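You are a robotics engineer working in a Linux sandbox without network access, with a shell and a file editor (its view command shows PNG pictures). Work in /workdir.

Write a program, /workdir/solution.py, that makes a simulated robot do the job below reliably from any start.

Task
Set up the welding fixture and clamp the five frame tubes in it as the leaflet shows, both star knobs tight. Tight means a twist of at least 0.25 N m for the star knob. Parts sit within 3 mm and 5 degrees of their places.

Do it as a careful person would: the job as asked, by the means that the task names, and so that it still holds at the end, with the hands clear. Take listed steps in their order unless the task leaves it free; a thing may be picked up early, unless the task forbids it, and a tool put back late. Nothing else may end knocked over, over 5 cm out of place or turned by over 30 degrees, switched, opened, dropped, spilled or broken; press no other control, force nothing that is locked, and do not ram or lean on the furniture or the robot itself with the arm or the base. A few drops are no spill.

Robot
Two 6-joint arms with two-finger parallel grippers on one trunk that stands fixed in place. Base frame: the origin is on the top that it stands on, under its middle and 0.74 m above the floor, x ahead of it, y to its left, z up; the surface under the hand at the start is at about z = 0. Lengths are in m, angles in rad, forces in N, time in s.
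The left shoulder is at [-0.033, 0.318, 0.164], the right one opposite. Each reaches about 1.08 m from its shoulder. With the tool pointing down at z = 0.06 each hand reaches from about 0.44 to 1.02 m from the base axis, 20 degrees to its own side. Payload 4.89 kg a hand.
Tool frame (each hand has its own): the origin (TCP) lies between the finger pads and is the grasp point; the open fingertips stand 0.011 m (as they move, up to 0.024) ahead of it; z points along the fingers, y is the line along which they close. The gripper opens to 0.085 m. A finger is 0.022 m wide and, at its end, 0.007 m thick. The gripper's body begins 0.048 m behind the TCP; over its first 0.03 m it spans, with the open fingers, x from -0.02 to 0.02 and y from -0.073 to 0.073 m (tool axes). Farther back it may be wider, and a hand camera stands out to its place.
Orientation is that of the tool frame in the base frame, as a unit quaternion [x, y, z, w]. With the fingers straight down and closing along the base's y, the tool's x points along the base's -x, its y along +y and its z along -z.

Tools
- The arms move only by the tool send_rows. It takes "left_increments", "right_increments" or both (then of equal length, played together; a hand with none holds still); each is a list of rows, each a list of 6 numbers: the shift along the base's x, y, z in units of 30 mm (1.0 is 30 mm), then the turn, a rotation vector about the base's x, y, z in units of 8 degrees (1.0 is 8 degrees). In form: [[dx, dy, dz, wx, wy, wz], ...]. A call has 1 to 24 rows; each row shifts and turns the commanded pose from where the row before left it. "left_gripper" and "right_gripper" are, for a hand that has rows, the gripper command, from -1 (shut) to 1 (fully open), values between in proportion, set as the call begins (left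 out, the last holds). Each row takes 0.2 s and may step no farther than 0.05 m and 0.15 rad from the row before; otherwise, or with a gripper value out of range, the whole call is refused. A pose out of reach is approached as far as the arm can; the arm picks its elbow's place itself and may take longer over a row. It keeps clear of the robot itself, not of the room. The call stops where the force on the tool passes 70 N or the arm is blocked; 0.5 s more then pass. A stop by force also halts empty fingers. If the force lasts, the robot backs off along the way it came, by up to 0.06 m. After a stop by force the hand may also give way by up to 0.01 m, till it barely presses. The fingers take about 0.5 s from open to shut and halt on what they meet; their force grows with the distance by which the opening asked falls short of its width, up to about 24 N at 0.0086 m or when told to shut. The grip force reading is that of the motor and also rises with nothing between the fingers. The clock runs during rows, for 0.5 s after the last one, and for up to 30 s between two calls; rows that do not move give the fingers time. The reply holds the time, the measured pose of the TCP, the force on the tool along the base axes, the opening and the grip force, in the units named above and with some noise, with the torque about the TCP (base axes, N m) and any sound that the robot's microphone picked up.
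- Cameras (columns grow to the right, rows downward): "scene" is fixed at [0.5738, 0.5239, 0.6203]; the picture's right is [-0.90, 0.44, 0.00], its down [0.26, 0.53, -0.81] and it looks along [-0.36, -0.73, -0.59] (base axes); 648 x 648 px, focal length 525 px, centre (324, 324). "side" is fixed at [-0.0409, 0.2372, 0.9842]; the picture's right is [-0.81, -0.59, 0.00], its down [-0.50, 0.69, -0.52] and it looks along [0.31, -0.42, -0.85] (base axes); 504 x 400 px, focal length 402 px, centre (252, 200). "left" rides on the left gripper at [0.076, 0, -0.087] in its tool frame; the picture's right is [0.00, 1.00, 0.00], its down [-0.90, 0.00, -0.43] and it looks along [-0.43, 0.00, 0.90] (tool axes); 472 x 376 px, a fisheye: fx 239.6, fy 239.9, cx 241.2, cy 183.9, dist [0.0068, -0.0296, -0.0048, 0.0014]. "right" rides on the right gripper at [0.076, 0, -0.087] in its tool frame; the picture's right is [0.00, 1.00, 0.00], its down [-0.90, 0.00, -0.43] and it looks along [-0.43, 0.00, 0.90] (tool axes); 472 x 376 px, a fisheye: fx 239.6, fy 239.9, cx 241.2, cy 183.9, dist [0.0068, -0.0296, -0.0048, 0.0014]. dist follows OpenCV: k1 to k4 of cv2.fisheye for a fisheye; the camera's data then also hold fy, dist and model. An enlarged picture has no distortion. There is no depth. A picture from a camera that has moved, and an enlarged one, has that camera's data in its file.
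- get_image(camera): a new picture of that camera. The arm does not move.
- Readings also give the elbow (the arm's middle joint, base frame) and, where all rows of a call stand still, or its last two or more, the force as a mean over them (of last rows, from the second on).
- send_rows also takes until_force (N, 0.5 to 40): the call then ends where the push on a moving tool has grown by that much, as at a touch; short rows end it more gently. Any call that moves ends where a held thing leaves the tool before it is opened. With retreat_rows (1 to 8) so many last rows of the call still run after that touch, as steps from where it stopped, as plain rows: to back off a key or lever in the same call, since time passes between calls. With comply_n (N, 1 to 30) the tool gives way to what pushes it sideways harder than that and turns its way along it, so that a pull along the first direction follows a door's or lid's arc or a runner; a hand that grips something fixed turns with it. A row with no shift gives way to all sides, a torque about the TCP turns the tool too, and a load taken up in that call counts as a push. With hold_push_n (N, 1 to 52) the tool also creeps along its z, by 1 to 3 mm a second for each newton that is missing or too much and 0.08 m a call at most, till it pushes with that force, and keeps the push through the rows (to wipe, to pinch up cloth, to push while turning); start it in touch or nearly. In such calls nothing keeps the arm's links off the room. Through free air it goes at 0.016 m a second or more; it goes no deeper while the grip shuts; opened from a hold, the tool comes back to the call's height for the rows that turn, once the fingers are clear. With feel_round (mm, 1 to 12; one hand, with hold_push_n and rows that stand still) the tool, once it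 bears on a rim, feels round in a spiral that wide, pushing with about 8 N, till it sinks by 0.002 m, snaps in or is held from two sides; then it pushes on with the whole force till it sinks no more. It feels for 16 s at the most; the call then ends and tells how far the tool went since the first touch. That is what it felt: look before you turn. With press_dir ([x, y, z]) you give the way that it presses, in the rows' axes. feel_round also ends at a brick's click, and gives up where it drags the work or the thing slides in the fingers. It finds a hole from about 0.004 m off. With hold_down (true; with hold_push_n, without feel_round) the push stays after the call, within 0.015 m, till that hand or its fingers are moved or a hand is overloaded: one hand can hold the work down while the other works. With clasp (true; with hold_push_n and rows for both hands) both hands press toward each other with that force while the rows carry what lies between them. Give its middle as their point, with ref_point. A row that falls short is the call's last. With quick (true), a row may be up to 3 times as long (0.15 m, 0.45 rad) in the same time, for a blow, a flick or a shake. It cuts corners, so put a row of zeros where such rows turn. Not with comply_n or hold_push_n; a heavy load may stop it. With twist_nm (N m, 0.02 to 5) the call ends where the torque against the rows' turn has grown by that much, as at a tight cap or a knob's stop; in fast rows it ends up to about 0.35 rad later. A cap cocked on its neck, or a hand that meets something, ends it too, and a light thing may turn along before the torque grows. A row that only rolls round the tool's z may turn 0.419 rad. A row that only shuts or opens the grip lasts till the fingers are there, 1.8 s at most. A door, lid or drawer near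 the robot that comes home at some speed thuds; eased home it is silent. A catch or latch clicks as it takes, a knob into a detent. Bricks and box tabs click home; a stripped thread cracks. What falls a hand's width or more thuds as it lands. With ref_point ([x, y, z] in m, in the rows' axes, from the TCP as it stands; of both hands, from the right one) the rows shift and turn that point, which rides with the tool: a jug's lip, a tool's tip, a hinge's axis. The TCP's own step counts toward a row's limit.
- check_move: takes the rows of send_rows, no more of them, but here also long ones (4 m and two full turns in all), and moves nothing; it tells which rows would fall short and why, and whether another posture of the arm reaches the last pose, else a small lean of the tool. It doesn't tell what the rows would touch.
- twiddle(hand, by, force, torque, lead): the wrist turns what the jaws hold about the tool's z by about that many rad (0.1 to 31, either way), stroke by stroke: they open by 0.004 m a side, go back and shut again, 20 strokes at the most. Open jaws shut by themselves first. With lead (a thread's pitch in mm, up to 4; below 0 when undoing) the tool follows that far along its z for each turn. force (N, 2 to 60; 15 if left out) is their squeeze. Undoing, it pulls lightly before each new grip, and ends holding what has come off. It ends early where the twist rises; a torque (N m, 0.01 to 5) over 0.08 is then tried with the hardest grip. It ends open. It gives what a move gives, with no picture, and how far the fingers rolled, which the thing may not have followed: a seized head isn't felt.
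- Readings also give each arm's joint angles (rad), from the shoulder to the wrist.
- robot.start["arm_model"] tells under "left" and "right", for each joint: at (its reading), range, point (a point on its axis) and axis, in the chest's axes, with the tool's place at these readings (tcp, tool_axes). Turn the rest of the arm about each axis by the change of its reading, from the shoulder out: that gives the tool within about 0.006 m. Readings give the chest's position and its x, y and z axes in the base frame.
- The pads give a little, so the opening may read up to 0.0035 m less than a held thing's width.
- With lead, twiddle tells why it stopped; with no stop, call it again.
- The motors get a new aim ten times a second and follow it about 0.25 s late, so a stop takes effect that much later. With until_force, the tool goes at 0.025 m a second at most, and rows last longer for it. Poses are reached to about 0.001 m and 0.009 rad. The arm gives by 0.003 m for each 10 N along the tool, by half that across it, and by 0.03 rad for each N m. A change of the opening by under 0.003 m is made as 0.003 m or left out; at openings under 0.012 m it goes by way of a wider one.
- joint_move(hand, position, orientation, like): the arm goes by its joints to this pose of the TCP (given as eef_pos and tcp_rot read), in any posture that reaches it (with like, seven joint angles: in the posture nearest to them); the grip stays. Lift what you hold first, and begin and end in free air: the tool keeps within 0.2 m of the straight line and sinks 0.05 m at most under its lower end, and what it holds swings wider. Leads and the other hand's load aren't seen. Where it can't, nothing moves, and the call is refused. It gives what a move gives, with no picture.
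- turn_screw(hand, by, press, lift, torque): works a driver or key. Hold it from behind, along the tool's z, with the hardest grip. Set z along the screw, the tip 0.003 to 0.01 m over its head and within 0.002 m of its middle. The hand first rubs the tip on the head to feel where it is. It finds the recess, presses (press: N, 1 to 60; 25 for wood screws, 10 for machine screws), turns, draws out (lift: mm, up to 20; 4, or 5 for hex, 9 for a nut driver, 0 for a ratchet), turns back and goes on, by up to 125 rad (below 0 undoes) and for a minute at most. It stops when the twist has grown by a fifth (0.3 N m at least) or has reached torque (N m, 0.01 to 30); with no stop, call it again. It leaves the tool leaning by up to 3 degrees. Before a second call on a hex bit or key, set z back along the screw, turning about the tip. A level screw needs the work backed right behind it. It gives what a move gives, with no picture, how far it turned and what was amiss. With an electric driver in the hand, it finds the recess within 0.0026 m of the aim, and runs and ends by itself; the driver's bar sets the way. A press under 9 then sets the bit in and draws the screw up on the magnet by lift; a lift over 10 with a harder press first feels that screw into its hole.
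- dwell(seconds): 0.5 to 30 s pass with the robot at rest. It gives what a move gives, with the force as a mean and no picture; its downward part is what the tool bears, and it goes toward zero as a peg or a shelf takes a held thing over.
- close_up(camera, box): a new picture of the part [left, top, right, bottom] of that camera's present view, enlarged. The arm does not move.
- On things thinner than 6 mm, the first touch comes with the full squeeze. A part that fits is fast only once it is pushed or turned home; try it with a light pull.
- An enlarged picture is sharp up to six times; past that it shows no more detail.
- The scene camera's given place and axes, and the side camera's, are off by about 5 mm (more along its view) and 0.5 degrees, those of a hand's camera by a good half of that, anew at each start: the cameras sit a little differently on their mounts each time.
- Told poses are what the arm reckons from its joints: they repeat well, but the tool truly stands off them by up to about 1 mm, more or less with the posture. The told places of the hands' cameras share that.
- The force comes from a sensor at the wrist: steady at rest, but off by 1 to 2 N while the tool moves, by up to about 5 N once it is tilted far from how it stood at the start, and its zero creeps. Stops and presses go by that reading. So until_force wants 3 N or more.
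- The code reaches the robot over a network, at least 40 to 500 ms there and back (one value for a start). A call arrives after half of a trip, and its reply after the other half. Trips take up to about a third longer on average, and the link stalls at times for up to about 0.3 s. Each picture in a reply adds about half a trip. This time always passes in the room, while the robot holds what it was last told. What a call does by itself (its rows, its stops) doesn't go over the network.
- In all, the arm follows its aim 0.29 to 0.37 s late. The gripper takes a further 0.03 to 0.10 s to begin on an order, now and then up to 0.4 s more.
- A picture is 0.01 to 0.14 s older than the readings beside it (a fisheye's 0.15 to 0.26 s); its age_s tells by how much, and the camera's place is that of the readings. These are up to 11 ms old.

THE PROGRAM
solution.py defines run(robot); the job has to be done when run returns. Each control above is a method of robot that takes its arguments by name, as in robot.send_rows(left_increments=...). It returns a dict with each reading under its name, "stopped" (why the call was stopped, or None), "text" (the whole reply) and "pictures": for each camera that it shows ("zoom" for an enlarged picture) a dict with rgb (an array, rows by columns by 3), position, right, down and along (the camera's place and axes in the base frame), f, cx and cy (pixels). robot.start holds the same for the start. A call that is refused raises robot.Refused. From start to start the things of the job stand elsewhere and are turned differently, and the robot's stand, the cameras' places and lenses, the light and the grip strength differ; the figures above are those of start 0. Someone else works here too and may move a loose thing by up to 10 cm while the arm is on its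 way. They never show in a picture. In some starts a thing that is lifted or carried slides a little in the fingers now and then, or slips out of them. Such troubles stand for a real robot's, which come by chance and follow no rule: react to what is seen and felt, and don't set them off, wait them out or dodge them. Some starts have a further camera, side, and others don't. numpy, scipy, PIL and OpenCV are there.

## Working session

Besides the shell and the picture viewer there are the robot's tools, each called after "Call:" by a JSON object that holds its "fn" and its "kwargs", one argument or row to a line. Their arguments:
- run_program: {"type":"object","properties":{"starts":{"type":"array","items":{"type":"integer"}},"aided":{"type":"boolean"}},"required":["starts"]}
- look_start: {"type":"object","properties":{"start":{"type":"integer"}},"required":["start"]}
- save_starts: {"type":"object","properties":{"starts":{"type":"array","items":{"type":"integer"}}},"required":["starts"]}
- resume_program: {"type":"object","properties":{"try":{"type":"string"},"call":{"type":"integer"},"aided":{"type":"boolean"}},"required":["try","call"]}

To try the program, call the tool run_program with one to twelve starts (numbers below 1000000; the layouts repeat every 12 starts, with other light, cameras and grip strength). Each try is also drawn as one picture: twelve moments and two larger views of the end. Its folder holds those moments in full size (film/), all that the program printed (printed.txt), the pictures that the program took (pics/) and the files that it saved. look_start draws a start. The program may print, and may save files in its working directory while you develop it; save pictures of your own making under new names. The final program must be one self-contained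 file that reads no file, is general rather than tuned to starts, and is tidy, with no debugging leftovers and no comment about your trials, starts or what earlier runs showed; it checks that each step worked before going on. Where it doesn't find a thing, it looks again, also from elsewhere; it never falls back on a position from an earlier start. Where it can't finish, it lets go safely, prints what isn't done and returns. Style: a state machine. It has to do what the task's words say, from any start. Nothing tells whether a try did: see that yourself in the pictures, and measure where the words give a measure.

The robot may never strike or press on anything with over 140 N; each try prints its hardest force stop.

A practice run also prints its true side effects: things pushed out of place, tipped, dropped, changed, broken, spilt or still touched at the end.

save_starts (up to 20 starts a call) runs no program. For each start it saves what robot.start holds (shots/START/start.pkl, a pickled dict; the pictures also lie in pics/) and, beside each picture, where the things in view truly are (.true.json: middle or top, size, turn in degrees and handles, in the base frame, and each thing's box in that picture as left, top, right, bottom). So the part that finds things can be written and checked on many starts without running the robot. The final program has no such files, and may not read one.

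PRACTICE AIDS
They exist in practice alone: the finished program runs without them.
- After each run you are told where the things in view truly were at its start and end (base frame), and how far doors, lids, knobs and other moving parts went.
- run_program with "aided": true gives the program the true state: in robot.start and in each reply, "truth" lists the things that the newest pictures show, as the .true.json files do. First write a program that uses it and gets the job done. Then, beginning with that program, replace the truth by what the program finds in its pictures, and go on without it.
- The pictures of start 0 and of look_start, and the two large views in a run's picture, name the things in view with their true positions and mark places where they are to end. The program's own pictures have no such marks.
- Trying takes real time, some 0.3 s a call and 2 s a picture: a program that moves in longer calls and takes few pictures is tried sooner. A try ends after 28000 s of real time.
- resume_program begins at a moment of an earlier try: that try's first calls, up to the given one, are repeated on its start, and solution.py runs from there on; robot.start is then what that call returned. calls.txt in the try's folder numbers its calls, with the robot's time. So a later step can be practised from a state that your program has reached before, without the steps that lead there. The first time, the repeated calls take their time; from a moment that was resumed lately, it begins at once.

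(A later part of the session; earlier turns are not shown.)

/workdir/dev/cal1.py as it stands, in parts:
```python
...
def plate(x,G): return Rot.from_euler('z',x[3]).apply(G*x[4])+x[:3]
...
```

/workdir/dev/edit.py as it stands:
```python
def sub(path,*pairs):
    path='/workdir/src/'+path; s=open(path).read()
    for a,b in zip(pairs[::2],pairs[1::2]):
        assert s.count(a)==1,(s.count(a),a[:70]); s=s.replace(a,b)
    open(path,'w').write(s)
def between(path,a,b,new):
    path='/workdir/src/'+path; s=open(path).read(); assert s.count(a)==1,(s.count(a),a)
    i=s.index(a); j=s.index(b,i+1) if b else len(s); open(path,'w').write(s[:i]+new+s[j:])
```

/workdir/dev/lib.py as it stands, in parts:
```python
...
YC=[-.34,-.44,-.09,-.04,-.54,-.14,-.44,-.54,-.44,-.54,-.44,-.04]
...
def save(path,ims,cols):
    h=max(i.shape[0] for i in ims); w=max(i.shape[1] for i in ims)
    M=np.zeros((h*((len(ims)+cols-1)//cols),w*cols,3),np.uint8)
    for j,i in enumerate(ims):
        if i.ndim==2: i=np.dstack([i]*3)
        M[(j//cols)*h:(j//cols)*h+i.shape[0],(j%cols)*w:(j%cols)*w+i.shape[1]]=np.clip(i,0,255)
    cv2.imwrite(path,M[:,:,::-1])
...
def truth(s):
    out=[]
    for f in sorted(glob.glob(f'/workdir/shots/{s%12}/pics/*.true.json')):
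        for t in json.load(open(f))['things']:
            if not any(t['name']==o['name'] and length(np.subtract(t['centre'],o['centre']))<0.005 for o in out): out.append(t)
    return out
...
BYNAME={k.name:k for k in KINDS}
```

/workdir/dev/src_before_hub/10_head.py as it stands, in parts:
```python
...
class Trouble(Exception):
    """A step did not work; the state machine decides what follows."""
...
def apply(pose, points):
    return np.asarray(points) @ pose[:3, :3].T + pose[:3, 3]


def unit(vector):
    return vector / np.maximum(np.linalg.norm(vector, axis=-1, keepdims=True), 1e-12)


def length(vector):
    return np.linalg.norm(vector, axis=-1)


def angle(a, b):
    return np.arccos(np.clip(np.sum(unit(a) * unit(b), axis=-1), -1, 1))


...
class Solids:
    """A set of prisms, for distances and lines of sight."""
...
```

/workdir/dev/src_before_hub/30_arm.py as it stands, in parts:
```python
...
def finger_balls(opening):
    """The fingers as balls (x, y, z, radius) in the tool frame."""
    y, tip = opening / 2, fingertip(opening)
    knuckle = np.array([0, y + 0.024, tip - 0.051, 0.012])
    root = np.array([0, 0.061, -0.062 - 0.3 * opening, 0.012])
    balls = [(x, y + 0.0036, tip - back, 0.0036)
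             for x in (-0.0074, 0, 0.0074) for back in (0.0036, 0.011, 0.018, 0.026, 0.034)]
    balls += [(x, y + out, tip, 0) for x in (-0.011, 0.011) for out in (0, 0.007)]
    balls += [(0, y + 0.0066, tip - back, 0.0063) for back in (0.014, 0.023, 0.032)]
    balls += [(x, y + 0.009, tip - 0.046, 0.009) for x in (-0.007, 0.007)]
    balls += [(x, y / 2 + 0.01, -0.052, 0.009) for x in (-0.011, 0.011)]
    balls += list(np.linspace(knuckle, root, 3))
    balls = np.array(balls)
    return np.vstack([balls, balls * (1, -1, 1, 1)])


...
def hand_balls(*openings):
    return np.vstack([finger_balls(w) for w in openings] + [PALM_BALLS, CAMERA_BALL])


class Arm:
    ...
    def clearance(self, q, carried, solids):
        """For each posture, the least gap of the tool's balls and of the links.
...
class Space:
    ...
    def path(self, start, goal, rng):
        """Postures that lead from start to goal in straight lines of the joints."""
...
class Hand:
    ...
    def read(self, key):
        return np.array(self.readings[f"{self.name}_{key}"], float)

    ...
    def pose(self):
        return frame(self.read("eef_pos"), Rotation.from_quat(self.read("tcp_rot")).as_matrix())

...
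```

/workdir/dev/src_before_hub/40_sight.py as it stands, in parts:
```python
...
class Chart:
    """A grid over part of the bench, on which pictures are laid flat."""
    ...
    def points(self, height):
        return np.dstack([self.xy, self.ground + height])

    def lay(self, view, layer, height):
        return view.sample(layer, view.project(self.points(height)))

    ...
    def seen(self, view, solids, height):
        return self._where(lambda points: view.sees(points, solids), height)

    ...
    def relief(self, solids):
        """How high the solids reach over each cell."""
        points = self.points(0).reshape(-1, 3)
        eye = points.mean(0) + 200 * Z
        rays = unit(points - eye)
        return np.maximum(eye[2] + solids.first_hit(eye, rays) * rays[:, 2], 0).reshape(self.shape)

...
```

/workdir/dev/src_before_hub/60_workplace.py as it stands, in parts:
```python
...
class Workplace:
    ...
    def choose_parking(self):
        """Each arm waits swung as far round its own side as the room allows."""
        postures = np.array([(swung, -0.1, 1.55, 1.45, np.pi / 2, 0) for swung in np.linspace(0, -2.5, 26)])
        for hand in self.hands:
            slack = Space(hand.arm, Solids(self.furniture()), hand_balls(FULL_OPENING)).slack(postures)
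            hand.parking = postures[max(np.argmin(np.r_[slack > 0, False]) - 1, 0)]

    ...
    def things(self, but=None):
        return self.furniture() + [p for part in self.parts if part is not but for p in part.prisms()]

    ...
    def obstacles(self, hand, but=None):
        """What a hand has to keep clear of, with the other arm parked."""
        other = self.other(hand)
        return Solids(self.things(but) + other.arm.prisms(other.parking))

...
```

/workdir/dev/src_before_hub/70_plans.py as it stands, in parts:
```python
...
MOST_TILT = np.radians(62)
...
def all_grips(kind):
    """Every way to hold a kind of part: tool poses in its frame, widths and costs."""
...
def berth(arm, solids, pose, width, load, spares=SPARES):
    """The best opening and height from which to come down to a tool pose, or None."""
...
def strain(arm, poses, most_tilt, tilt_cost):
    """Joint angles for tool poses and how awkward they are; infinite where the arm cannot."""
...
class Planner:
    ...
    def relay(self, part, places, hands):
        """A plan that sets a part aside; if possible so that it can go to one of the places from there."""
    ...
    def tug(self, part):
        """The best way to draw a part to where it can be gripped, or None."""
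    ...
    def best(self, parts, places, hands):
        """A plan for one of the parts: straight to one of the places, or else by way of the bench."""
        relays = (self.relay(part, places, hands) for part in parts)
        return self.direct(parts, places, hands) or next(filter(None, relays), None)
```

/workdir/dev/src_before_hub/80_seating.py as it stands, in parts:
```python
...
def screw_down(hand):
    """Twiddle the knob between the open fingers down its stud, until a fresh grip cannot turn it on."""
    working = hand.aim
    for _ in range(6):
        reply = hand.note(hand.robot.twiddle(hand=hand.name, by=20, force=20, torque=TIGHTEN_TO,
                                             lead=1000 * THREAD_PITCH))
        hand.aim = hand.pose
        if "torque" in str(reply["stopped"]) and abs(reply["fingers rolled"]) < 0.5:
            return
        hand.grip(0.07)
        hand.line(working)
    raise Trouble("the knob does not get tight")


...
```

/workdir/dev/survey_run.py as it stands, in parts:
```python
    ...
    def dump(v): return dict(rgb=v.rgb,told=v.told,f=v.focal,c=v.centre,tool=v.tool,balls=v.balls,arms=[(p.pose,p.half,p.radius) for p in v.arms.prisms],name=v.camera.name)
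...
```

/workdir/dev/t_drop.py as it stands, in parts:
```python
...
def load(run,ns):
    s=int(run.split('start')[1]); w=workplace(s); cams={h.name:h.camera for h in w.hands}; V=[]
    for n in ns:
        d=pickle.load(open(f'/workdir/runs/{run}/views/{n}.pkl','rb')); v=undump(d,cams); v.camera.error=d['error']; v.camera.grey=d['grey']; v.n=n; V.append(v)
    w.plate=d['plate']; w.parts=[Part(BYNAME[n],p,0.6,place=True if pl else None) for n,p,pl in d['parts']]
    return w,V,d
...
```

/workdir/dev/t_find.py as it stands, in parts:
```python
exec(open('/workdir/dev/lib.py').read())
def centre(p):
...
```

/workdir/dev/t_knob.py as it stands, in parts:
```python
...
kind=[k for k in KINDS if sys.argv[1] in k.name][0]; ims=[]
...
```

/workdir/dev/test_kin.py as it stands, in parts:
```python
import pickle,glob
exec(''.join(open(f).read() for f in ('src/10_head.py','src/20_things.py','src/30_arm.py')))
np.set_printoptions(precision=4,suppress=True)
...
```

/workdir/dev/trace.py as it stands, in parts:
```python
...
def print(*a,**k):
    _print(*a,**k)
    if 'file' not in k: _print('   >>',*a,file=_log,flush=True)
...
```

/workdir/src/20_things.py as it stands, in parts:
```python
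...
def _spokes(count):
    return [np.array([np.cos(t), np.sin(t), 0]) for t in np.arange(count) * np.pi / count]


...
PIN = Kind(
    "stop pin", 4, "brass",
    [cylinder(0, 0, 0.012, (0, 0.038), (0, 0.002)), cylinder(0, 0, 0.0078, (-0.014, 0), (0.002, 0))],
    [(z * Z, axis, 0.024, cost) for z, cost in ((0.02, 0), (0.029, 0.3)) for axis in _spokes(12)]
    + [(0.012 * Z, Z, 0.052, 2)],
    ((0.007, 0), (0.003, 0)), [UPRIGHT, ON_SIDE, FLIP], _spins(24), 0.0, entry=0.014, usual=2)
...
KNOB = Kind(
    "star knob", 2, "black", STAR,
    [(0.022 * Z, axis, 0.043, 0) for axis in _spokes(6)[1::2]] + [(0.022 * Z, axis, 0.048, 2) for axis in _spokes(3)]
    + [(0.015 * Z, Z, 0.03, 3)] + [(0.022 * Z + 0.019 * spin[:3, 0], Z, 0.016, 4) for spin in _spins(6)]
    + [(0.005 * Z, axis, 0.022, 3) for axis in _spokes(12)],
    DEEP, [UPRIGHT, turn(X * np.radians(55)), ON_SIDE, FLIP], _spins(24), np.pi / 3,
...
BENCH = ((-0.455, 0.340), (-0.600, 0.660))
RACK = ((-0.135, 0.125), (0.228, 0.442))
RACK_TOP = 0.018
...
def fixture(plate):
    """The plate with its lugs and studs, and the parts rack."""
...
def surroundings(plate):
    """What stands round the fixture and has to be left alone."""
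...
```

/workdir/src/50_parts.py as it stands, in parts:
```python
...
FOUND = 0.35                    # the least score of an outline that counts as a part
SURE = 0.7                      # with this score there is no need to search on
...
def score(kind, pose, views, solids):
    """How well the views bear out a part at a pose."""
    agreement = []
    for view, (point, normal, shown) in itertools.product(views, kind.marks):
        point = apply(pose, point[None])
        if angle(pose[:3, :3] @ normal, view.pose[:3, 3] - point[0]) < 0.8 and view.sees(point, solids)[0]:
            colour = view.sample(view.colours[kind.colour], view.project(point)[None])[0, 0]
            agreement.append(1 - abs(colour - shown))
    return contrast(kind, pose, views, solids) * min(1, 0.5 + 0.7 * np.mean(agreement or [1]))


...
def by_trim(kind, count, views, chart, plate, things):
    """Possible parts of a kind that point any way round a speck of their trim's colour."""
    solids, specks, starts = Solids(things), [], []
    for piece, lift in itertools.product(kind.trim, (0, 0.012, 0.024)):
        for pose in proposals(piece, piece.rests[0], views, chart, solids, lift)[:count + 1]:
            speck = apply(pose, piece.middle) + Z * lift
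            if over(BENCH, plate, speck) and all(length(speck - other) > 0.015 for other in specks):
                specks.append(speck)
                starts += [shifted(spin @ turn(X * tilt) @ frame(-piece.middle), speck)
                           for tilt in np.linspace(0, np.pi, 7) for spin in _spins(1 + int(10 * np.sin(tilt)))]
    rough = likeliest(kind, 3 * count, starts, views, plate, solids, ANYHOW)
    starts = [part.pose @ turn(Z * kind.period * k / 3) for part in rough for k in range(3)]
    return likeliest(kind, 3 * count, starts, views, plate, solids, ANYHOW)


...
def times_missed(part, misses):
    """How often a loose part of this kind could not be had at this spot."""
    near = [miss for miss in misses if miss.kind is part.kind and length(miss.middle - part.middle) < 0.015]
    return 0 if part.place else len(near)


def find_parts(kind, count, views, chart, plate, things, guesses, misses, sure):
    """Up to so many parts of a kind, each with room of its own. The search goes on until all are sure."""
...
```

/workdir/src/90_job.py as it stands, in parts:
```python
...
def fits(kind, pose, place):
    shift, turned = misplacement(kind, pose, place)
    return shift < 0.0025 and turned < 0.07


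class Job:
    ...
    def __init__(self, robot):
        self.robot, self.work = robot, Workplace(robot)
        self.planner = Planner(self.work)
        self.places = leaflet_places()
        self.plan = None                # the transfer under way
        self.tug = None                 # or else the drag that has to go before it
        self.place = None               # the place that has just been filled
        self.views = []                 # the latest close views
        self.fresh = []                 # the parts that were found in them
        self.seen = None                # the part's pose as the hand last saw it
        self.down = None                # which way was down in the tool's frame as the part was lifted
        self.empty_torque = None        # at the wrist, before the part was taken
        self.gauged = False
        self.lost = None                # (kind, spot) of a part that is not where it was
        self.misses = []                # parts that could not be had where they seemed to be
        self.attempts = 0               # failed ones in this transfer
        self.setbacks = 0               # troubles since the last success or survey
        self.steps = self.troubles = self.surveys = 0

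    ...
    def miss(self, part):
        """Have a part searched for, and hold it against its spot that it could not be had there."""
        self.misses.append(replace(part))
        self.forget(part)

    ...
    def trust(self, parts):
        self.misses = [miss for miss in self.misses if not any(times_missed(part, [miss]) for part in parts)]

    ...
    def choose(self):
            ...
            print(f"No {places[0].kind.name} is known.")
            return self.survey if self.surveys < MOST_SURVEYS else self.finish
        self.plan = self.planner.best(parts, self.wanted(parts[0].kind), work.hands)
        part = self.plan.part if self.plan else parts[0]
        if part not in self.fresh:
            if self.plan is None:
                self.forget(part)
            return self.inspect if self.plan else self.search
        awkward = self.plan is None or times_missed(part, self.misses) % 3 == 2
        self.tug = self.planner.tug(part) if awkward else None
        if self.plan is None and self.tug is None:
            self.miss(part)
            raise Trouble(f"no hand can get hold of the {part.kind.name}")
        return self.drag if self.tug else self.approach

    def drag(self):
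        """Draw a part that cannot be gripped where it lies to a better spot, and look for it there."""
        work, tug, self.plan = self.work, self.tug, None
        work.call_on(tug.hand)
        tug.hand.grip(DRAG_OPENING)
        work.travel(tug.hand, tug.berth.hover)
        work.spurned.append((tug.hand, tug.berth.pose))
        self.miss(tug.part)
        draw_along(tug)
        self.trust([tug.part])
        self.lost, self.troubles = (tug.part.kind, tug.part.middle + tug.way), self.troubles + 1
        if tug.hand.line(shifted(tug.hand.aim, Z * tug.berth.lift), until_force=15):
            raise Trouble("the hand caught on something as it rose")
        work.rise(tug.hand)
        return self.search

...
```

```bash
cd /workdir && cat dev/trace.py dev/dropper.py dev/dragger.py dev/opt.py dev/opt3.py; cat dev/t_seq.py dev/t_pocket.py dev/t_hub.py; ls runs | tail -50
```

```text
# ---- development only: tracing and checkpoints
import pickle,time,os
np.set_printoptions(precision=4,suppress=True,linewidth=200)
_log=open('trace.txt','w'); _J=None; _calls=[0]; _truth=[]; _fits=[]; RESUME=None
def L(*a): print(*a,file=_log,flush=True)
class _Robot:
    def __init__(s,r): s.r=r; s.start=r.start; s.Refused=r.Refused
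    def __getattr__(s,n):
        def f(**k):
            rep=getattr(s.r,n)(**k); _calls[0]+=1
            if 'truth' in rep and rep['truth']: _truth[:]=rep['truth']
            opts={a:(round(float(b),2) if 'gripper' in a else b) for a,b in k.items() if 'increments' not in a and a not in('box',)}
            if 'leant' in rep['text']: _print('LEANT call',_calls[0],_state[0],[l for l in rep['text'].split('\n') if 'leant' in l]); L('   LEANT',rep['left_joint angles'],rep['right_joint angles'])
            if n in('twiddle',) or 'leant' in rep['text'] or 'heard' in rep['text'] or rep.get('stopped') or 'hold_push_n' in k or 'until_force' in k or 'twist_nm' in k or any('gripper' in a for a in k):
                h='left' if any(a.startswith('left') for a in k) or k.get('hand')=='left' else 'right'
                extra=[l for l in rep['text'].split('\n') if not l.startswith(('left_','right_','chest','clock','truth')) and 'joints allow' not in l]
                L('     ',_calls[0],n,opts,np.array(rep[h+'_eef_pos']),'F',np.round(rep[h+'_force'],1),'T',np.round(rep[h+'_torque'],2),'w',rep[h+'_width'],' '.join(extra).replace('the force on the tool changed by as much as was asked; the commanded pose now lies on the row\'s line, as far along as the tool got','TOUCH')[:500])
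            return rep
        return f
def _dump(v): return dict(rgb=v.rgb,told=v.told,f=v.focal,c=v.centre,tool=v.tool,balls=v.balls,arms=[(p.pose,p.half,p.radius) for p in v.arms.prisms],name=v.camera.name,error=v.camera.error,grey=v.camera.grey)
_nv=[0]; _snap=Workplace.snap
def _snap2(s,hand,points):
    v=_snap(s,hand,points); v.n=_nv[0]; _nv[0]+=1; os.makedirs('views',exist_ok=True)
    d=_dump(v); d.update(state=_state[0],truth=list(_truth),down=_J.down,parts=[(p.kind.name,p.pose,p.place is not None) for p in s.parts],plate=s.plate,hplate=hand.plate,held=hand.held and (hand.held.kind.name,hand.held.pose),target=_J.plan and (_J.plan.part.kind.name,_J.plan.target,_J.plan.part.pose),lost=_J.lost and (_J.lost[0].name,_J.lost[1]))
    pickle.dump(d,open(f'views/{v.n}.pkl','wb')); return v
Workplace.snap=_snap2
def _terr(kind,pose):
    c=apply(pose,(kind.corners.min(0)+kind.corners.max(0))/2)
    T=sorted([t for t in _truth if t['name']==kind.name and length(c-t['centre'])<0.04],key=lambda t:length(c-t['centre']))
    return '' if not T else f"truth_err {np.round((c-T[0]['centre'])*1000,1)} tilt {T[0]['tilt']}"
_fh=slide
def slide(kind,pose,view,downs):
    p=_fh(kind,pose,view,downs); q=pose if p is None else p; s,r=difference(pose,q); A=view.tool[:3,:3]
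    s=(apply(q,kind.middle)-apply(pose,kind.middle))@A
    L(f'   held v{view.n}',_terr(kind,pose),*(() if p is None else (f'SLID {np.round(s*1000,1)} turn {np.degrees(r@A)[1]:.0f} ->',_terr(kind,q)))); _fits.append((view.n,kind.name,q)); return p
_ib=imbalance
def imbalance(h,t):
    v=_ib(h,t); L(f'   imbalance {1000*v:.0f}'); return v
_sc=score
def score(kind,pose,views,solids):
    v=_sc(kind,pose,views,solids)
    if _state[0] in('inspect','approach','verify','tighten','audit') and len(views)==1:
        L(f'   {_state[0]} v{views[0].n} {kind.name} score {v:.2f}/{_J.plan.part.score if _J.plan else 0:.2f} at {np.round(apply(pose,kind.middle),3)}',_terr(kind,pose)); _fits.append((views[0].n,kind.name,pose))
    return v
_ts=Job.take_stock
def _ts2(j,views,chart,sure):
    before=list(j.work.parts); t=time.process_time(); r=_ts(j,views,chart,sure)
    L(f'   stock v{views[0].n}-{views[-1].n} {time.process_time()-t:.0f}s gone',[p.kind.name for p in before if p not in j.work.parts])
    for p in j.work.parts:
        if p not in before:
            _fits.extend((v.n,p.kind.name,p.pose) for v in views)
            if len(before): L(f'   found {p.kind.name} {p.score:.2f} {np.round(p.middle,3)} up {np.round(p.pose[2,:3],2)}',_terr(p.kind,p.pose),'ADOPTED' if p.place else '')
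    return r
Job.take_stock=_ts2
_gl=Hand.glide
def _gl2(h,q,target=None):
    q0=h.joints
    try: _gl(h,q,target)
    except Trouble as e:
        L('   glide',h.name,q0,'->',q,'got',h.joints,' '.join(l for l in h.readings['text'].split('\n') if not l.startswith(('left_','right_','chest','clock','truth')))[:600]); raise
Hand.glide=_gl2
_state=['']; _step=Job.step
def _save(j):
    w=j.work
    return dict(calls=_calls[0],plate=w.plate,hands=[(h.aim,h.opening,h.plate,h.camera.error,h.camera.grey,h.camera.mount,h.camera.focal,h.camera.centre,h.camera.size) for h in w.hands],
      parts=[(p.kind.name,p.pose,p.place and j.places.index(p.place),p.score) for p in w.parts],done=[p.done for p in j.places],start={k:v for k,v in j.robot.start.items()})
_checks={}
def _step2(j,state):
    _state[0]=state.__name__; t=time.time()
    if state.__name__=='choose':
        c=_save(j); _checks[_calls[0]]=c
        if len(_checks)>1: c.pop('start')
        pickle.dump(_checks,open('checks.pkl','wb'))
    L(state.__name__,'call',_calls[0],'clock',j.work.readings['clock'])
    nxt=_step(j,state)
    if state.__name__ in('choose','inspect','put_aside') and j.plan:
        p=j.plan; L(f"   plan {p.hand.name} {p.part.kind.name} {np.round(p.part.middle,3)} -> {p.place.label if p.place else np.round(p.target[:3,3],2)} cost {p.cost:.1f} tilt {np.degrees(angle(p.pick.pose[:3,2],-Z)):.0f}/{np.degrees(angle(p.drop.pose[:3,2],-Z)):.0f}")
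    if state.__name__=='survey': L('   known',[(p.kind.name[-4:],round(p.score,2)) for p in j.work.parts if p.place is None])
    if nxt and nxt.__name__=='recover': L('   TROUBLE')
    pickle.dump(_fits,open('fits.pkl','wb'))
    return nxt
Job.step=_step2
_print=print
def print(*a,**k):
    _print(*a,**k)
    if 'file' not in k: _print('   >>',*a,file=_log,flush=True)
def run(robot):
    global _J
    r=_Robot(robot); t0=time.time()
    if RESUME:
        C=pickle.load(open(f'/workdir/runs/{RESUME[0]}/checks.pkl','rb')); c=C[RESUME[1]]; now=robot.start
        r.start={**C[min(C)]['start'],**{k:v for k,v in now.items() if k not in('pictures','arm_model')}}; _calls[0]=RESUME[1]
    j=_J=Job(r); w=j.work
    if not RESUME: j.run()
    else:
        w.plate=c['plate']; w.choose_parking(); j.surveys=1
        for h,d in zip(w.hands,c['hands']): h.aim,h.opening,h.plate,h.camera.error,h.camera.grey,h.camera.mount,h.camera.focal,h.camera.centre,h.camera.size=d
        for n,pose,pl,*sc in c['parts']:
            p=Part({k.name:k for k in KINDS}[n],pose,sc[0] if sc else 0.6); w.parts.append(p)
            if pl is not None: p.place=j.places[pl]; p.place.part=p
        for p,d in zip(j.places,c['done']): p.done=d
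        state=j.choose
        while state: state=j.step(state)
    import resource; print(f'real {time.time()-t0:.0f}s cpu {time.process_time():.0f}s troubles {j.troubles} mem {resource.getrusage(0).ru_maxrss//1024}')

# ---- development only: drop parts on purpose
_rng=[None]; _drops=[0]; _gl3=Hand.glide
_P={'corner block':0.12,'long tube':0.2,'short tube':0.25,'stop pin':0.2,'clamp bar':0.35,'thick washer':0.4,'star knob':0.45}
def _glide3(h,q,target=None):
    if _rng[0] is None: _rng[0]=np.random.default_rng(int(h.robot.start['pictures']['scene']['rgb'].sum()))
    r=_rng[0]
    if h.held and target is not None and _state[0]=='carry' and not _J.gauged and _J.attempts==0 and _drops[0]<7 and r.random()<_P[h.held.kind.name]:
        f=r.uniform(0.25,1.0); _gl3(h,h.joints+f*(q-h.joints)); _drops[0]+=1
        _print(f'DROP {h.held.kind.name} at',np.round(apply(h.load,h.held.kind.middle)-_J.work.plate[:3,3],2),'call',_calls[0]); L('   >> DROP',h.held.kind.name,apply(h.load,h.held.kind.middle))
        h.grip(h.width+0.012); h.grip(0)
        raise Trouble('dropped')
    _gl3(h,q,target)
Hand.glide=_glide3

# ---- development only: make some parts count as ungraspable so that they are dragged
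_best=Planner.best; _dr={'n':0,'on':None,'rng':None}; _da=draw_along
_PD={'corner block':0.15,'long tube':0.25,'short tube':0.25,'stop pin':0.2,'clamp bar':0.3,'thick washer':0.4,'star knob':0.3}
def _best2(pl,parts,places,hands):
    if _dr['rng'] is None: _dr['rng']=np.random.default_rng(int(_J.robot.start['pictures']['scene']['rgb'].sum())+1)
    k=parts[0].kind
    if _dr['on'] is k:
        if parts[0] in _J.fresh: _dr['on']=None
        return None
    if _dr['n']<5 and parts[0] not in _J.fresh and _dr['rng'].random()<_PD[k.name]:
        _dr['n']+=1; _dr['on']=k; return None
    return _best(pl,parts,places,hands)
Planner.best=_best2
_tg=Planner.tug
def _tg2(pl,part):
    t0=time.process_time(); t=_tg(pl,part)
    _print(f'TUG {part.kind.name} at',np.round(part.middle,3),'NONE' if t is None else f'{t.hand.name} way {np.round(t.way[:2],3)} tilt {np.degrees(angle(t.berth.pose[:3,2],-Z)):.0f}',f'{time.process_time()-t0:.0f}s call',_calls[0])
    L('   >> TUG',part.kind.name,part.middle,t and t.way); return t
Planner.tug=_tg2
cv2.setNumThreads(1)
cv2.setNumThreads(1)
_P.update({'corner block':0.08,'long tube':0.1,'short tube':0.1,'stop pin':0.3,'clamp bar':0.25,'thick washer':0.4,'star knob':0.6})
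_PD.update({'corner block':0.0,'long tube':0.05,'short tube':0.1,'stop pin':0.1,'clamp bar':0.15,'thick washer':0.2,'star knob':0.2})
exec(open('/workdir/dev/t_plan.py').read().split("if __name__")[0])
def from_run(run):
    C=pickle.load(open(f'/workdir/runs/{run}/checks.pkl','rb')); c=C[min(C)]
    class R: start=c['start']
    w=Workplace(R); w.plate=c['plate']; w.choose_parking()
    for h in w.hands: h.plate=w.plate
    w.parts=[Part(BYNAME[n],p,sc) for n,p,pl,sc in c['parts']]
    return w
if __name__=='__main__':
  for run in sys.argv[1:]:
    w=from_run(run)
    for h in w.hands: set_joints(h,h.parking)
    P=Planner(w); places=leaflet_places(); t0=time.time(); out=[]
    for it in range(32):
        todo=[p for p in places if p.part is None]
        if not todo: break
        todo=[p for p in todo if p.step==todo[0].step]
        loose=[p for p in w.parts if p.kind is todo[0].kind and p.place is None]
        if not loose:
            todo[0].part=True; continue
        t=time.time(); plan=P.best(loose,todo,w.hands)
        if plan is None: out.append(f'NOPLAN {todo[0].label} {[p.middle for p in loose]}'); todo[0].part=True; w.parts.remove(loose[0]); continue
        h=plan.hand; set_joints(w.other(h),w.other(h).parking)
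        q0=h.arm.solve(shifted(plan.pick.pose,plan.pick.way_out[-1]))[0][0]; q1=h.arm.solve(plan.drop.hover)[0][0]
        w.parts.remove(plan.part); sp=Space(h.arm,w.obstacles(h),np.vstack([hand_balls(plan.width),plan.part.kind.balls(inverse(plan.grip))]))
        try: n=len(sp.path(q0,q1,w.rng))
        except Trouble: n='NOPATH'
        set_joints(h,q1); w.parts.append(plan.part)
        plan.part.pose=w.plate@plan.target; plan.part.place=plan.place
        if plan.place: plan.place.part=plan.part
        (plan.cost>6 or len(plan.pick.way_out)>1 or not plan.place or n=="NOPATH") and out.append(f"{plan.part.kind.name[:5]}{h.name[0].upper()}{'' if plan.place else '*'} c{plan.cost:.0f} t{tilt(plan.pick.pose)}/{tilt(plan.drop.pose)}"+(f' {n}' if n=='NOPATH' else '')+(f' LOW{np.round(plan.pick.way_out[1][:2],2)}' if len(plan.pick.way_out)>1 else ''))
    print(run[-2:],np.round(w.hands[0].arm.shoulder,2),f'{time.time()-t0:.0f}s',' | '.join(out),flush=True)
exec(open('/workdir/dev/t_tug.py').read().split("if __name__=='__main__':\n    for j")[0])
# t_pocket.py kind N seed: parts lying at random on and by the fixture
def built(run,step,extra=0):
    w=from_run(run); places=leaflet_places(); w.parts=[]
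    for h in w.hands: set_joints(h,h.parking)
    for p in [p for p in places if p.step<step]+[p for p in places if p.step==step][:extra]:
        p.part=Part(p.kind,w.plate@p.pose,.7,p); w.parts.append(p.part)
    return w,[p for p in places if p.step==step and p.part is None]
if __name__=='__main__':
  kind=[k for k in KINDS if sys.argv[1] in k.name][0]; rng=np.random.default_rng(int(sys.argv[3])); step={PIN:5,WASHER:8,KNOB:9,BAR:7,BLOCK:2}[kind]; n=0; R=[]
  while n<int(sys.argv[2]):
    w,todo=built(f'019_start{rng.integers(36,48)}',step,rng.integers(kind.count)); S=Solids(w.things())
    while True:
        x,y=rng.uniform((-.16,-.23),(.135,.25)); xy=apply(w.plate,(x,y,0))[:2]
        pose=kind.resting(ON_SIDE if kind is PIN else UPRIGHT,rng.uniform(0,7),*xy,0) if kind is PIN else kind.resting(kind.rests[rng.integers(len(kind.rests))*(kind is KNOB)],rng.uniform(0,7),*xy,0)
        if kind is PIN: pose=kind.resting(kind.rests[1],rng.uniform(0,7),*xy,0)
        pose=shifted(pose,Z*ground(w.plate,xy)); g=S.distance(apply(pose,kind.bulk)+Z*.001).min()
        if g>0 and S.distance(apply(pose,kind.bulk)+Z*.01).min()<.0099: break
    part=Part(kind,pose,.7); w.parts.append(part); P=Planner(w); t=time.time(); plan=P.best([part],todo,w.hands); n+=1
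    if plan: r=f'grip{"" if plan.place else "*"} {plan.pick.cost:.1f}'
    else:
        g=P.tug(part); r='NONE' if g is None else f'tug t{tilt(g.berth.pose)} {np.round(g.way[:2],2)}'
    print(f'({x:.3f},{y:.3f}) {r} {time.time()-t:.0f}s',end=' | ',flush=True)
exec(open('/workdir/dev/t_drop.py').read().split("if __name__")[0])
CASES=(('027_start66',128),('027_start67',133),('027_start68',135),('027_start73',248))
if __name__=='__main__':
  ims=[]; P={}
  for run,n0 in CASES:
    w,V,d=load(run,range(n0,n0+4)); S=Solids(w.things()); spot=d['lost'][1][:2]; chart=Chart(spot-.23,spot+.23,w.plate)
    print(run); specks=[]
    for lift in (0,0.012,0.024):
        ps=proposals(HUB,HUB.rests[0],V,chart,S,lift)
        print('  ',lift,[np.round(apply(p,HUB.middle)-w.plate[:3,3],3) for p in ps[:3]])
        specks+=[apply(p,HUB.middle)+Z*lift for p in ps[:1]]
    t=time.time(); R=[]
    for c in specks:
        for tilt,n in ((0,1),(.6,6),(1.1,10),(1.57,12),(2.1,10),(2.6,6),(np.pi,1)):
            for k in range(n):
                p=turn(Z*2*np.pi*k/n,c)@turn(X*tilt)@frame(-HUB.middle); p=fit(KNOB,p,V,S,ANYHOW,(0.007,0.004)); R.append((score(KNOB,p,V,S),p))
    R.sort(key=lambda r:-r[0]); R2=[]
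    for s,p in R[:6]:
        for sp in (0,.35,.7):
            q=fit(KNOB,p@turn(Z*sp),V,S,ANYHOW,(0.004,0.002,0.0012)); R2.append((score(KNOB,q,V,S),q))
    R2.sort(key=lambda r:-r[0]); print('   t',round(time.time()-t))
    for s,p in R2[:4]: print(f'   {s:.2f} star {contrast(KNOB,p,V,S):.2f} hub {contrast(HUB,p,V,S):.2f}',np.round(apply(p,KNOB.middle)-w.plate[:3,3],3),np.round(p[:3,2],2),round(S.distance(apply(p,KNOB.bulk)).min(),4))
    p=P[run]=R2[0][1]
    for v in V:
        v.rgb=np.uint8(255*(v.rgb/255.)**.6); ims.append(crop(v,KNOB,p,260,S))
  save('/workdir/v/fits.png',ims,4); pickle.dump(P,open('/workdir/dev/hub_poses.pkl','wb'))
019_start41
019_start42
019_start43
019_start44
019_start45
019_start46
019_start47
020_start48
020_start49
020_start50
020_start51
020_start52
020_start53
020_start54
020_start55
020_start56
020_start57
020_start58
020_start59
021_start100
021_start101
021_start102
021_start103
021_start104
021_start105
021_start106
021_start107
021_start108
021_start109
021_start110
021_start111
022_start102
023_start102
024_start102
025_start1
025_start8
026_start60
026_start62
027_start63
027_start64
027_start65
027_start66
027_start67
027_start68
027_start69
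027_start70
027_start71
027_start72
027_start73
027_start74
```

```bash
cd /workdir && cat > /tmp/e1.py <<'EOF'
import sys; sys.path.insert(0,'/workdir/dev')
from edit import *
sub('50_parts.py',
 "itertools.product(kind.trim, (0, 0.012, 0.024))","itertools.product(kind.trim, (0.004, 0.02, -0.012, 0.036))",
 "all(length(speck - other) > 0.015 for other in specks)","all(length(speck - other) > 0.012 for other in specks)",
 "min(1, 0.5 + 0.7 * np.mean(agreement or [1]))","np.interp(np.mean(agreement or [1]), (0.1, 0.6), (0.3, 1))")
sub('30_arm.py',
 "balls += [(x, y + out, tip, 0) for x in (-0.011, 0.011) for out in (0, 0.007)]",
 "balls += [(x, y + out, tip - back, 0) for x in (-0.011, 0.011)\n              for out, back in ((0, 0), (0.007, 0), (0.007, 0.009), (0.007, 0.018), (0.007, 0.027))]")
EOF
python /tmp/e1.py; export OMP_NUM_THREADS=1; (python dev/t_knob.py knob 027_start68:135:138 027_start66:128:131 > /tmp/a.txt 2>&1 &) ; python dev/t_knob.py knob 027_start67:133:136 027_start73:248:251 017_start32:140:143; sleep 5; cat /tmp/a.txt
```

```text
027_start67:133:136 28s [(np.float64(0.64), array([ 0.043, -0.108,  0.023]), array([ 0.  ,  0.82, -0.57]))]
    15s plan right width 0.022 open 0.044 cost 27.6 pick 0.6 tilt 25 -> [0.71 0.71 0.  ]
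027_start73:248:251 34s [(np.float64(0.66), array([ 0.034, -0.036,  0.021]), array([-0.97, -0.25,  0.03]))]
    1s plan right width 0.016 open 0.038 cost 22.1 pick 0.0 tilt 2 -> [0. 1. 0.]
017_start32:140:143 23s [(np.float64(0.52), array([ 0.01 , -0.295, -0.019]), array([-0.64, -0.53,  0.56]))]
    0s plan right width 0.048 open 0.07 cost 4.7 pick 0.0 tilt 56 -> step 9, star knob 2 of 2
027_start68:135:138 12s [(np.float64(0.72), array([0.037, 0.037, 0.022]), array([0.79, 0.05, 0.61]))]
    2s no plan; tug None
027_start66:128:131 59s [(np.float64(0.58), array([ 0.041, -0.117,  0.022]), array([ 0.99, -0.09,  0.15]))]
    17s plan right width 0.016 open 0.038 cost 22.2 pick 0.0 tilt 10 -> [0.71 0.71 0.  ]
```

```bash
cd /workdir && cat > /tmp/e1.py <<'EOF'
import sys; sys.path.insert(0,'/workdir/dev')
from edit import *
sub('20_things.py',
 """    + [(0.015 * Z, Z, 0.03, 3)] + [(0.022 * Z + 0.019 * spin[:3, 0], Z, 0.016, 4) for spin in _spins(6)]
    + [(0.005 * Z, axis, 0.022, 3) for axis in _spokes(12)],""",
 """    + [(0.005 * Z, axis, 0.022, 3) for axis in _spokes(12)] + [(0.015 * Z, Z, 0.03, 3)]
    + [(apply(spin, (0.019, 0, 0.022)), apply(spin, unit(Z - slope * X)), 0.016 + 0.012 * slope, 4 + 8 * slope)
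       for spin in _spins(6) for slope in (0, 0.3)],""")
EOF
python /tmp/e1.py; export OMP_NUM_THREADS=1; python dev/t_knob.py knob 027_start68:135:138
```

```text
027_start68:135:138 12s [(np.float64(0.72), array([0.037, 0.037, 0.022]), array([0.79, 0.05, 0.61]))]
    2s no plan; tug None
```

```bash
cd /workdir && cat > dev/t_68.py <<'EOF'
exec(open('/workdir/dev/t_drop.py').read().split("if __name__")[0])
w,V,d=load('027_start68',range(135,139)); w.choose_parking()
for h in w.hands: h.plate=w.plate
kind=KNOB; spot=d['lost'][1][:2]; chart=Chart(spot-.2-kind.size,spot+.2+kind.size,w.plate)
p=find_parts(kind,1,V,chart,w.plate,w.things(),[],[],SURE)[0]; print(p.pose, p.middle-w.plate[:3,3])
pickle.dump(p.pose,open('/workdir/dev/k68.pkl','wb'))
G,W,C=all_grips(kind); print(len(G))
for h in w.hands:
    S=w.obstacles(h); q,c=strain(h.arm,p.pose@G,MOST_TILT,2); ok=np.isfinite(c)
    for wd in sorted(set(np.round(W,4))):
        m=ok&(np.abs(W-wd)<1e-4)
        if m.any():
            tool,links=h.arm.clearance(q[m],hand_balls(wd+.008),S); k=np.argmax(np.minimum(tool.min(1),links))
            b=hand_balls(wd+.008)[tool[k].argmin()]
            print(h.name,wd,m.sum(),'best gap',round(tool[k].min(),4),round(links[k],3),'ball',b,np.round(apply((p.pose@G[m])[k],b[:3])-w.plate[:3,3],3), 'tilt',np.degrees(angle((p.pose@G[m])[k][:3,2],-Z)).round())
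        else: print(h.name,wd,'none')
EOF
OMP_NUM_THREADS=1 python dev/t_68.py
```

```text
[[-0.1299 -0.5974  0.7913  0.4239]
 [ 0.9874 -0.1506  0.0483 -0.404 ]
 [ 0.0903  0.7877  0.6095  0.0484]
 [ 0.      0.      0.      1.    ]] [0.0371 0.0368 0.0218]
1600
right 0.016 none
right 0.0196 63 best gap -0.0012 0.038 ball [-0.011  -0.0208  0.0235  0.    ] [0.005 0.035 0.032] tilt 29.0
right 0.022 none
right 0.03 none
right 0.043 27 best gap -0.008 0.038 ball [0.     0.0291 0.0027 0.0036] [0.04  0.07  0.031] tilt 21.0
right 0.048 36 best gap -0.0082 0.038 ball [0.     0.0316 0.0162 0.0036] [0.032 0.067 0.03 ] tilt 9.0
left 0.016 none
left 0.0196 36 best gap -0.0012 0.015 ball [-0.011  -0.0208  0.0235  0.    ] [0.005 0.035 0.032] tilt 29.0
left 0.022 none
left 0.03 none
left 0.043 34 best gap -0.008 0.023 ball [ 0.     -0.0291  0.0027  0.0036] [0.04  0.07  0.031] tilt 21.0
left 0.048 18 best gap -0.0093 0.007 ball [ 0.011  -0.035   0.0198  0.    ] [0.031 0.001 0.016] tilt 23.0
```

View /workdir/v/fits.png

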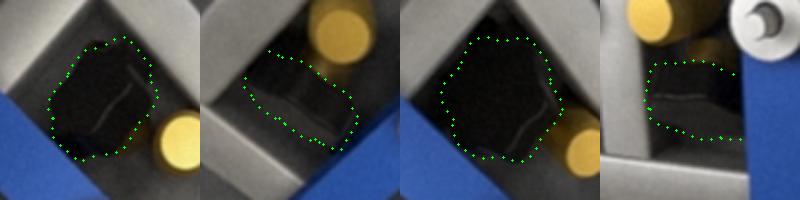

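```bash
cd /workdir && cat > /tmp/e1.py <<'EOF'
import sys; sys.path.insert(0,'/workdir/dev')
from edit import *
between('90_job.py',"        awkward = self.plan is None or times_missed","    def drag(self):",
'''        awkward = self.plan is None or times_missed(part, self.misses) % 3 == 2
        return self.way_round(part) if awkward else self.approach

    def way_round(self, part):
        """The state that follows when a part is hard to get at: it is dragged, or a stop pin by it is pulled."""
        self.tug = self.planner.tug(part)
        if self.tug is None or self.dragged.count(part.kind) > 1:
            for place in self.places:
                if place.kind is PIN and place.done and length(place.part.middle - part.middle) < 0.06:
                    plan = self.planner.relay(place.part, [], self.work.hands)
                    if plan:
                        self.plan, place.part, place.done = plan, None, False
                        plan.part.place, plan.part.score = None, FOUND
                        self.trust([part])
                        return self.inspect
        if self.plan is None and self.tug is None:
            self.miss(part)
            raise Trouble(f"no hand can get hold of the {part.kind.name}")
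        return self.drag if self.tug else self.approach

''')
sub('90_job.py',
"""        self.attempts = 0               # failed ones""","""        self.dragged = []               # the kinds of the parts that have been dragged
        self.attempts = 0               # failed ones""",
"""        work.spurned.append((tug.hand, tug.berth.pose))
""","""        work.spurned.append((tug.hand, tug.berth.pose))
        self.dragged.append(tug.part.kind)
""")
sub('80_seating.py','abs(reply["fingers rolled"]) < 0.5','abs(reply["fingers rolled"]) < 0.8')
EOF
python /tmp/e1.py; python - <<'EOF'
exec(open('/workdir/dev/lib.py').read())
for s in range(12):
    T=truth(s)
    print(s,[(t['name'],np.round(np.subtract(t['centre'],(.405,YC[s],0)),3),t['size'],t.get('turn')) for t in T if t['name'] not in BYNAME])
EOF
grep -n "twiddle" runs/027_start66/trace.txt | cut -c1-420 | head -30
```

```text
0 []
1 []
2 []
3 []
4 []
5 []
6 []
7 []
8 []
9 []
10 []
11 []
609:      691 twiddle {'hand': 'right', 'by': 20, 'force': 20, 'torque': 0.45, 'lead': 1.5} [ 0.4051 -0.3649  0.112 ] F [-0.3  0.9  0.5] T [-0.13 -0.07  0.01] w 0.0672 fingers rolled: 18.5 strokes: 7
611:      694 twiddle {'hand': 'right', 'by': 20, 'force': 20, 'torque': 0.45, 'lead': 1.5} [ 0.4053 -0.3647  0.1126] F [-0.1  0.5  0.2] T [-0.07 -0.04  0.02] w 0.0704 fingers rolled: 18.5 strokes: 7
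613:      697 twiddle {'hand': 'right', 'by': 20, 'force': 20, 'torque': 0.45, 'lead': 1.5} [ 0.4054 -0.3651  0.1156] F [-0.9  0.6  1. ] T [-0.08 -0.16  0.01] w 0.0657 fingers rolled: 1.379 strokes: 3 stopped: the twist at the wrist rose to the torque asked for
615:      700 twiddle {'hand': 'right', 'by': 20, 'force': 20, 'torque': 0.45, 'lead': 1.5} [ 0.405  -0.3651  0.1155] F [0.  0.  0.2] T [ 0.   -0.02  0.  ] w 0.07 fingers rolled: 0.646 strokes: 2 stopped: the twist at the wrist rose to the torque asked for
617:      703 twiddle {'hand': 'right', 'by': 20, 'force': 20, 'torque': 0.45, 'lead': 1.5} [ 0.4054 -0.3648  0.1153] F [-0.3  0.2  0.2] T [-0.04 -0.07  0.03] w 0.07 fingers rolled: 0.646 strokes: 2 stopped: the twist at the wrist rose to the torque asked for
619:      706 twiddle {'hand': 'right', 'by': 20, 'force': 20, 'torque': 0.45, 'lead': 1.5} [ 0.4051 -0.3647  0.1149] F [-0.5  0.6  0.8] T [-0.09 -0.09  0.01] w 0.0713 fingers rolled: 0.576 strokes: 2 stopped: the twist at the wrist rose to the torque asked for
633:      728 twiddle {'hand': 'right', 'by': 20, 'force': 20, 'torque': 0.45, 'lead': 1.5} [ 0.4056 -0.3651  0.1152] F [-0.3  0.   0.3] T [ 0.01 -0.07  0.02] w 0.07 fingers rolled: 0.593 strokes: 2 stopped: the twist at the wrist rose to the torque asked for
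635:      731 twiddle {'hand': 'right', 'by': 20, 'force': 20, 'torque': 0.45, 'lead': 1.5} [ 0.4057 -0.3649  0.1149] F [-0.9  0.2  0.8] T [-0.04 -0.16  0.02] w 0.0708 fingers rolled: 0.0 strokes: 2 stopped: the twist at the wrist rose to the torque asked for
```

```bash
cd /workdir && ls runs/027_start73/views | wc -l; cat > dev/t_rack.py <<'EOF'
exec(open('/workdir/dev/t_drop.py').read().split("if __name__")[0])
ims=[]
for s in range(63,75):
    run=f'027_start{s}'; ns=[]
    for n in range(8,32):
        d=pickle.load(open(f'/workdir/runs/{run}/views/{n}.pkl','rb'))
        if d['state']=='survey': ns.append(n)
    w,V,d=load(run,ns); c=w.plate[:2,3]
    Chart.PITCH=0.001; ch=Chart(c+(-.2,.19),c+(.16,.49)); best=np.full(ch.shape,9.); im=np.zeros((*ch.shape,3))
    for v in V:
        P=ch.points(RACK_TOP); seen=ch.seen(v,Solids([]),RACK_TOP); a=angle(v.pose[:3,3]-P,Z); m=seen&(a<best); best[m]=a[m]; im[m]=ch.lay(v,v.rgb,RACK_TOP)[m]
    im=np.ascontiguousarray(np.uint8(im)); 
    for x in RACK[0]:
        for y in RACK[1]:
            p=(np.array([y-.19,x+.2])*1000).astype(int); cv2.drawMarker(im,tuple(map(int,p)),(0,255,0),cv2.MARKER_CROSS,14)
    cv2.putText(im,str(s%12),(5,20),0,.7,(255,255,0),2); ims.append(im)
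save('/workdir/v/fits.png',ims,4)
EOF
OMP_NUM_THREADS=1 python dev/t_rack.py
```

```text
317
```

View /workdir/v/fits.png

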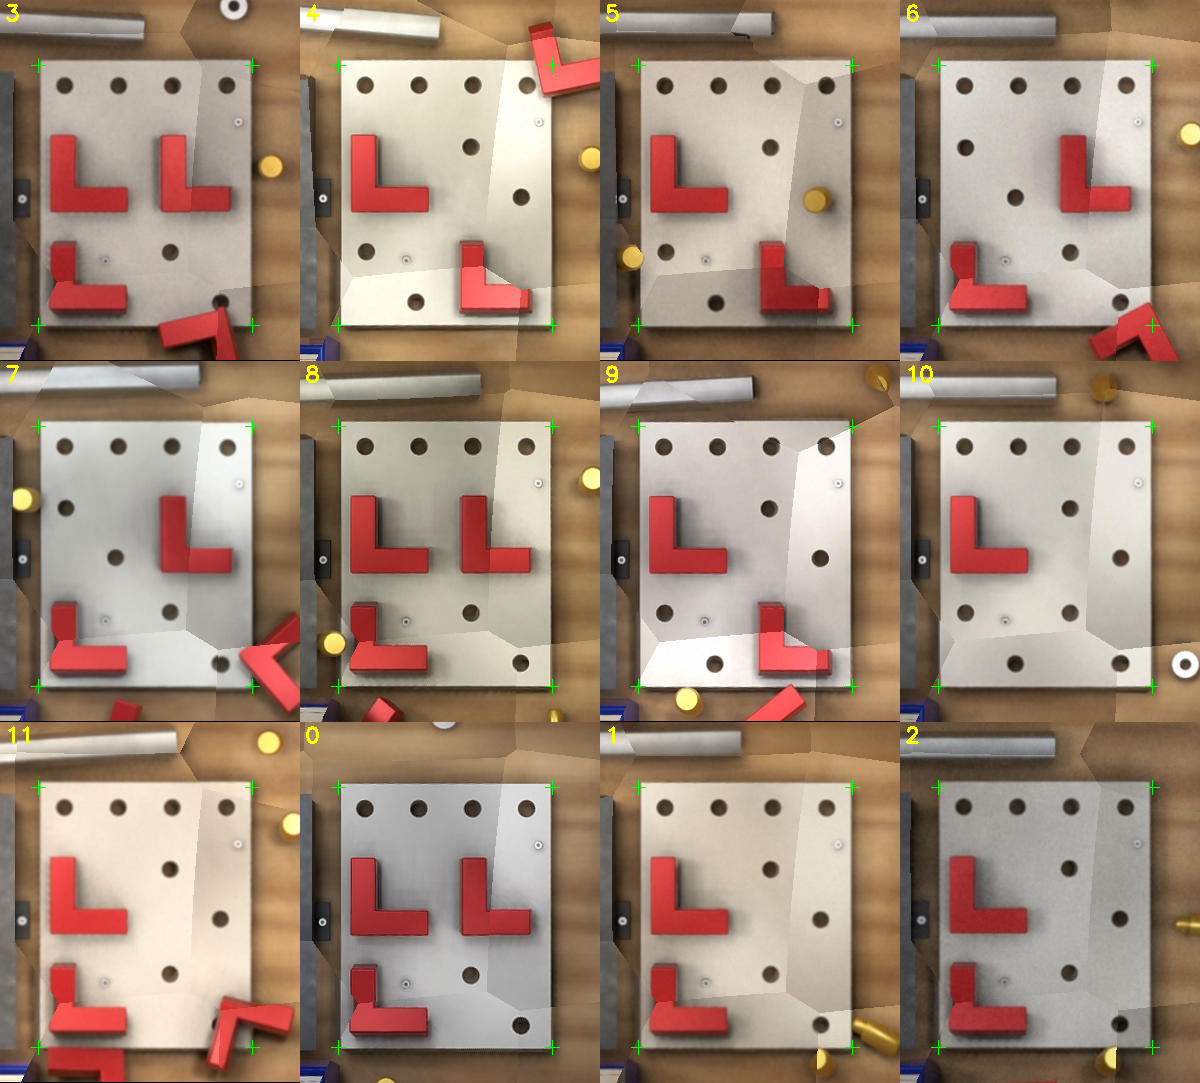

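```bash
cd /workdir && python - <<'EOF'
import sys; sys.path.insert(0,'/workdir/dev')
from edit import *
sub('20_things.py',"RACK = ((-0.135, 0.125), (0.228, 0.442))","RACK = ((-0.141, 0.126), (0.229, 0.442))")
EOF
cat > dev/t_rack.py <<'EOF'
exec(open('/workdir/dev/t_drop.py').read().split("if __name__")[0])
run=sys.argv[1]; ns=[]
for n in range(8,32):
    d=pickle.load(open(f'/workdir/runs/{run}/views/{n}.pkl','rb'))
    if d['state']=='survey': ns.append(n)
w,V,d=load(run,ns); c=w.plate[:2,3]; S=Solids(fixture(w.plate)+surroundings(w.plate))
Chart.PITCH=0.001; ch=Chart(c+(-.47,-.65),c+(.36,.72)); best=np.full(ch.shape,9.); im=np.zeros((*ch.shape,3))
rel=ch.relief(S); rel=ndimage.grey_dilation(np.minimum(rel,.06),15); ch.ground=rel
for v in V:
    P=ch.points(0); seen=ch.seen(v,Solids([]),0); a=angle(v.pose[:3,3]-P,Z); m=seen&(a<best); best[m]=a[m]; im[m]=ch.lay(v,v.rgb,0)[m]
im=np.ascontiguousarray(np.uint8(im)); r=np.minimum(ch.relief(S),.06); e=(ndimage.grey_dilation(r,2)-ndimage.grey_erosion(r,2))>.004
e&=(np.add(*np.indices(e.shape))//4%2==0); im[e]=(0,255,0)
save('/workdir/v/fits.png',[im],1)
EOF
OMP_NUM_THREADS=1 python dev/t_rack.py 027_start72
```

```text
(no output)
```

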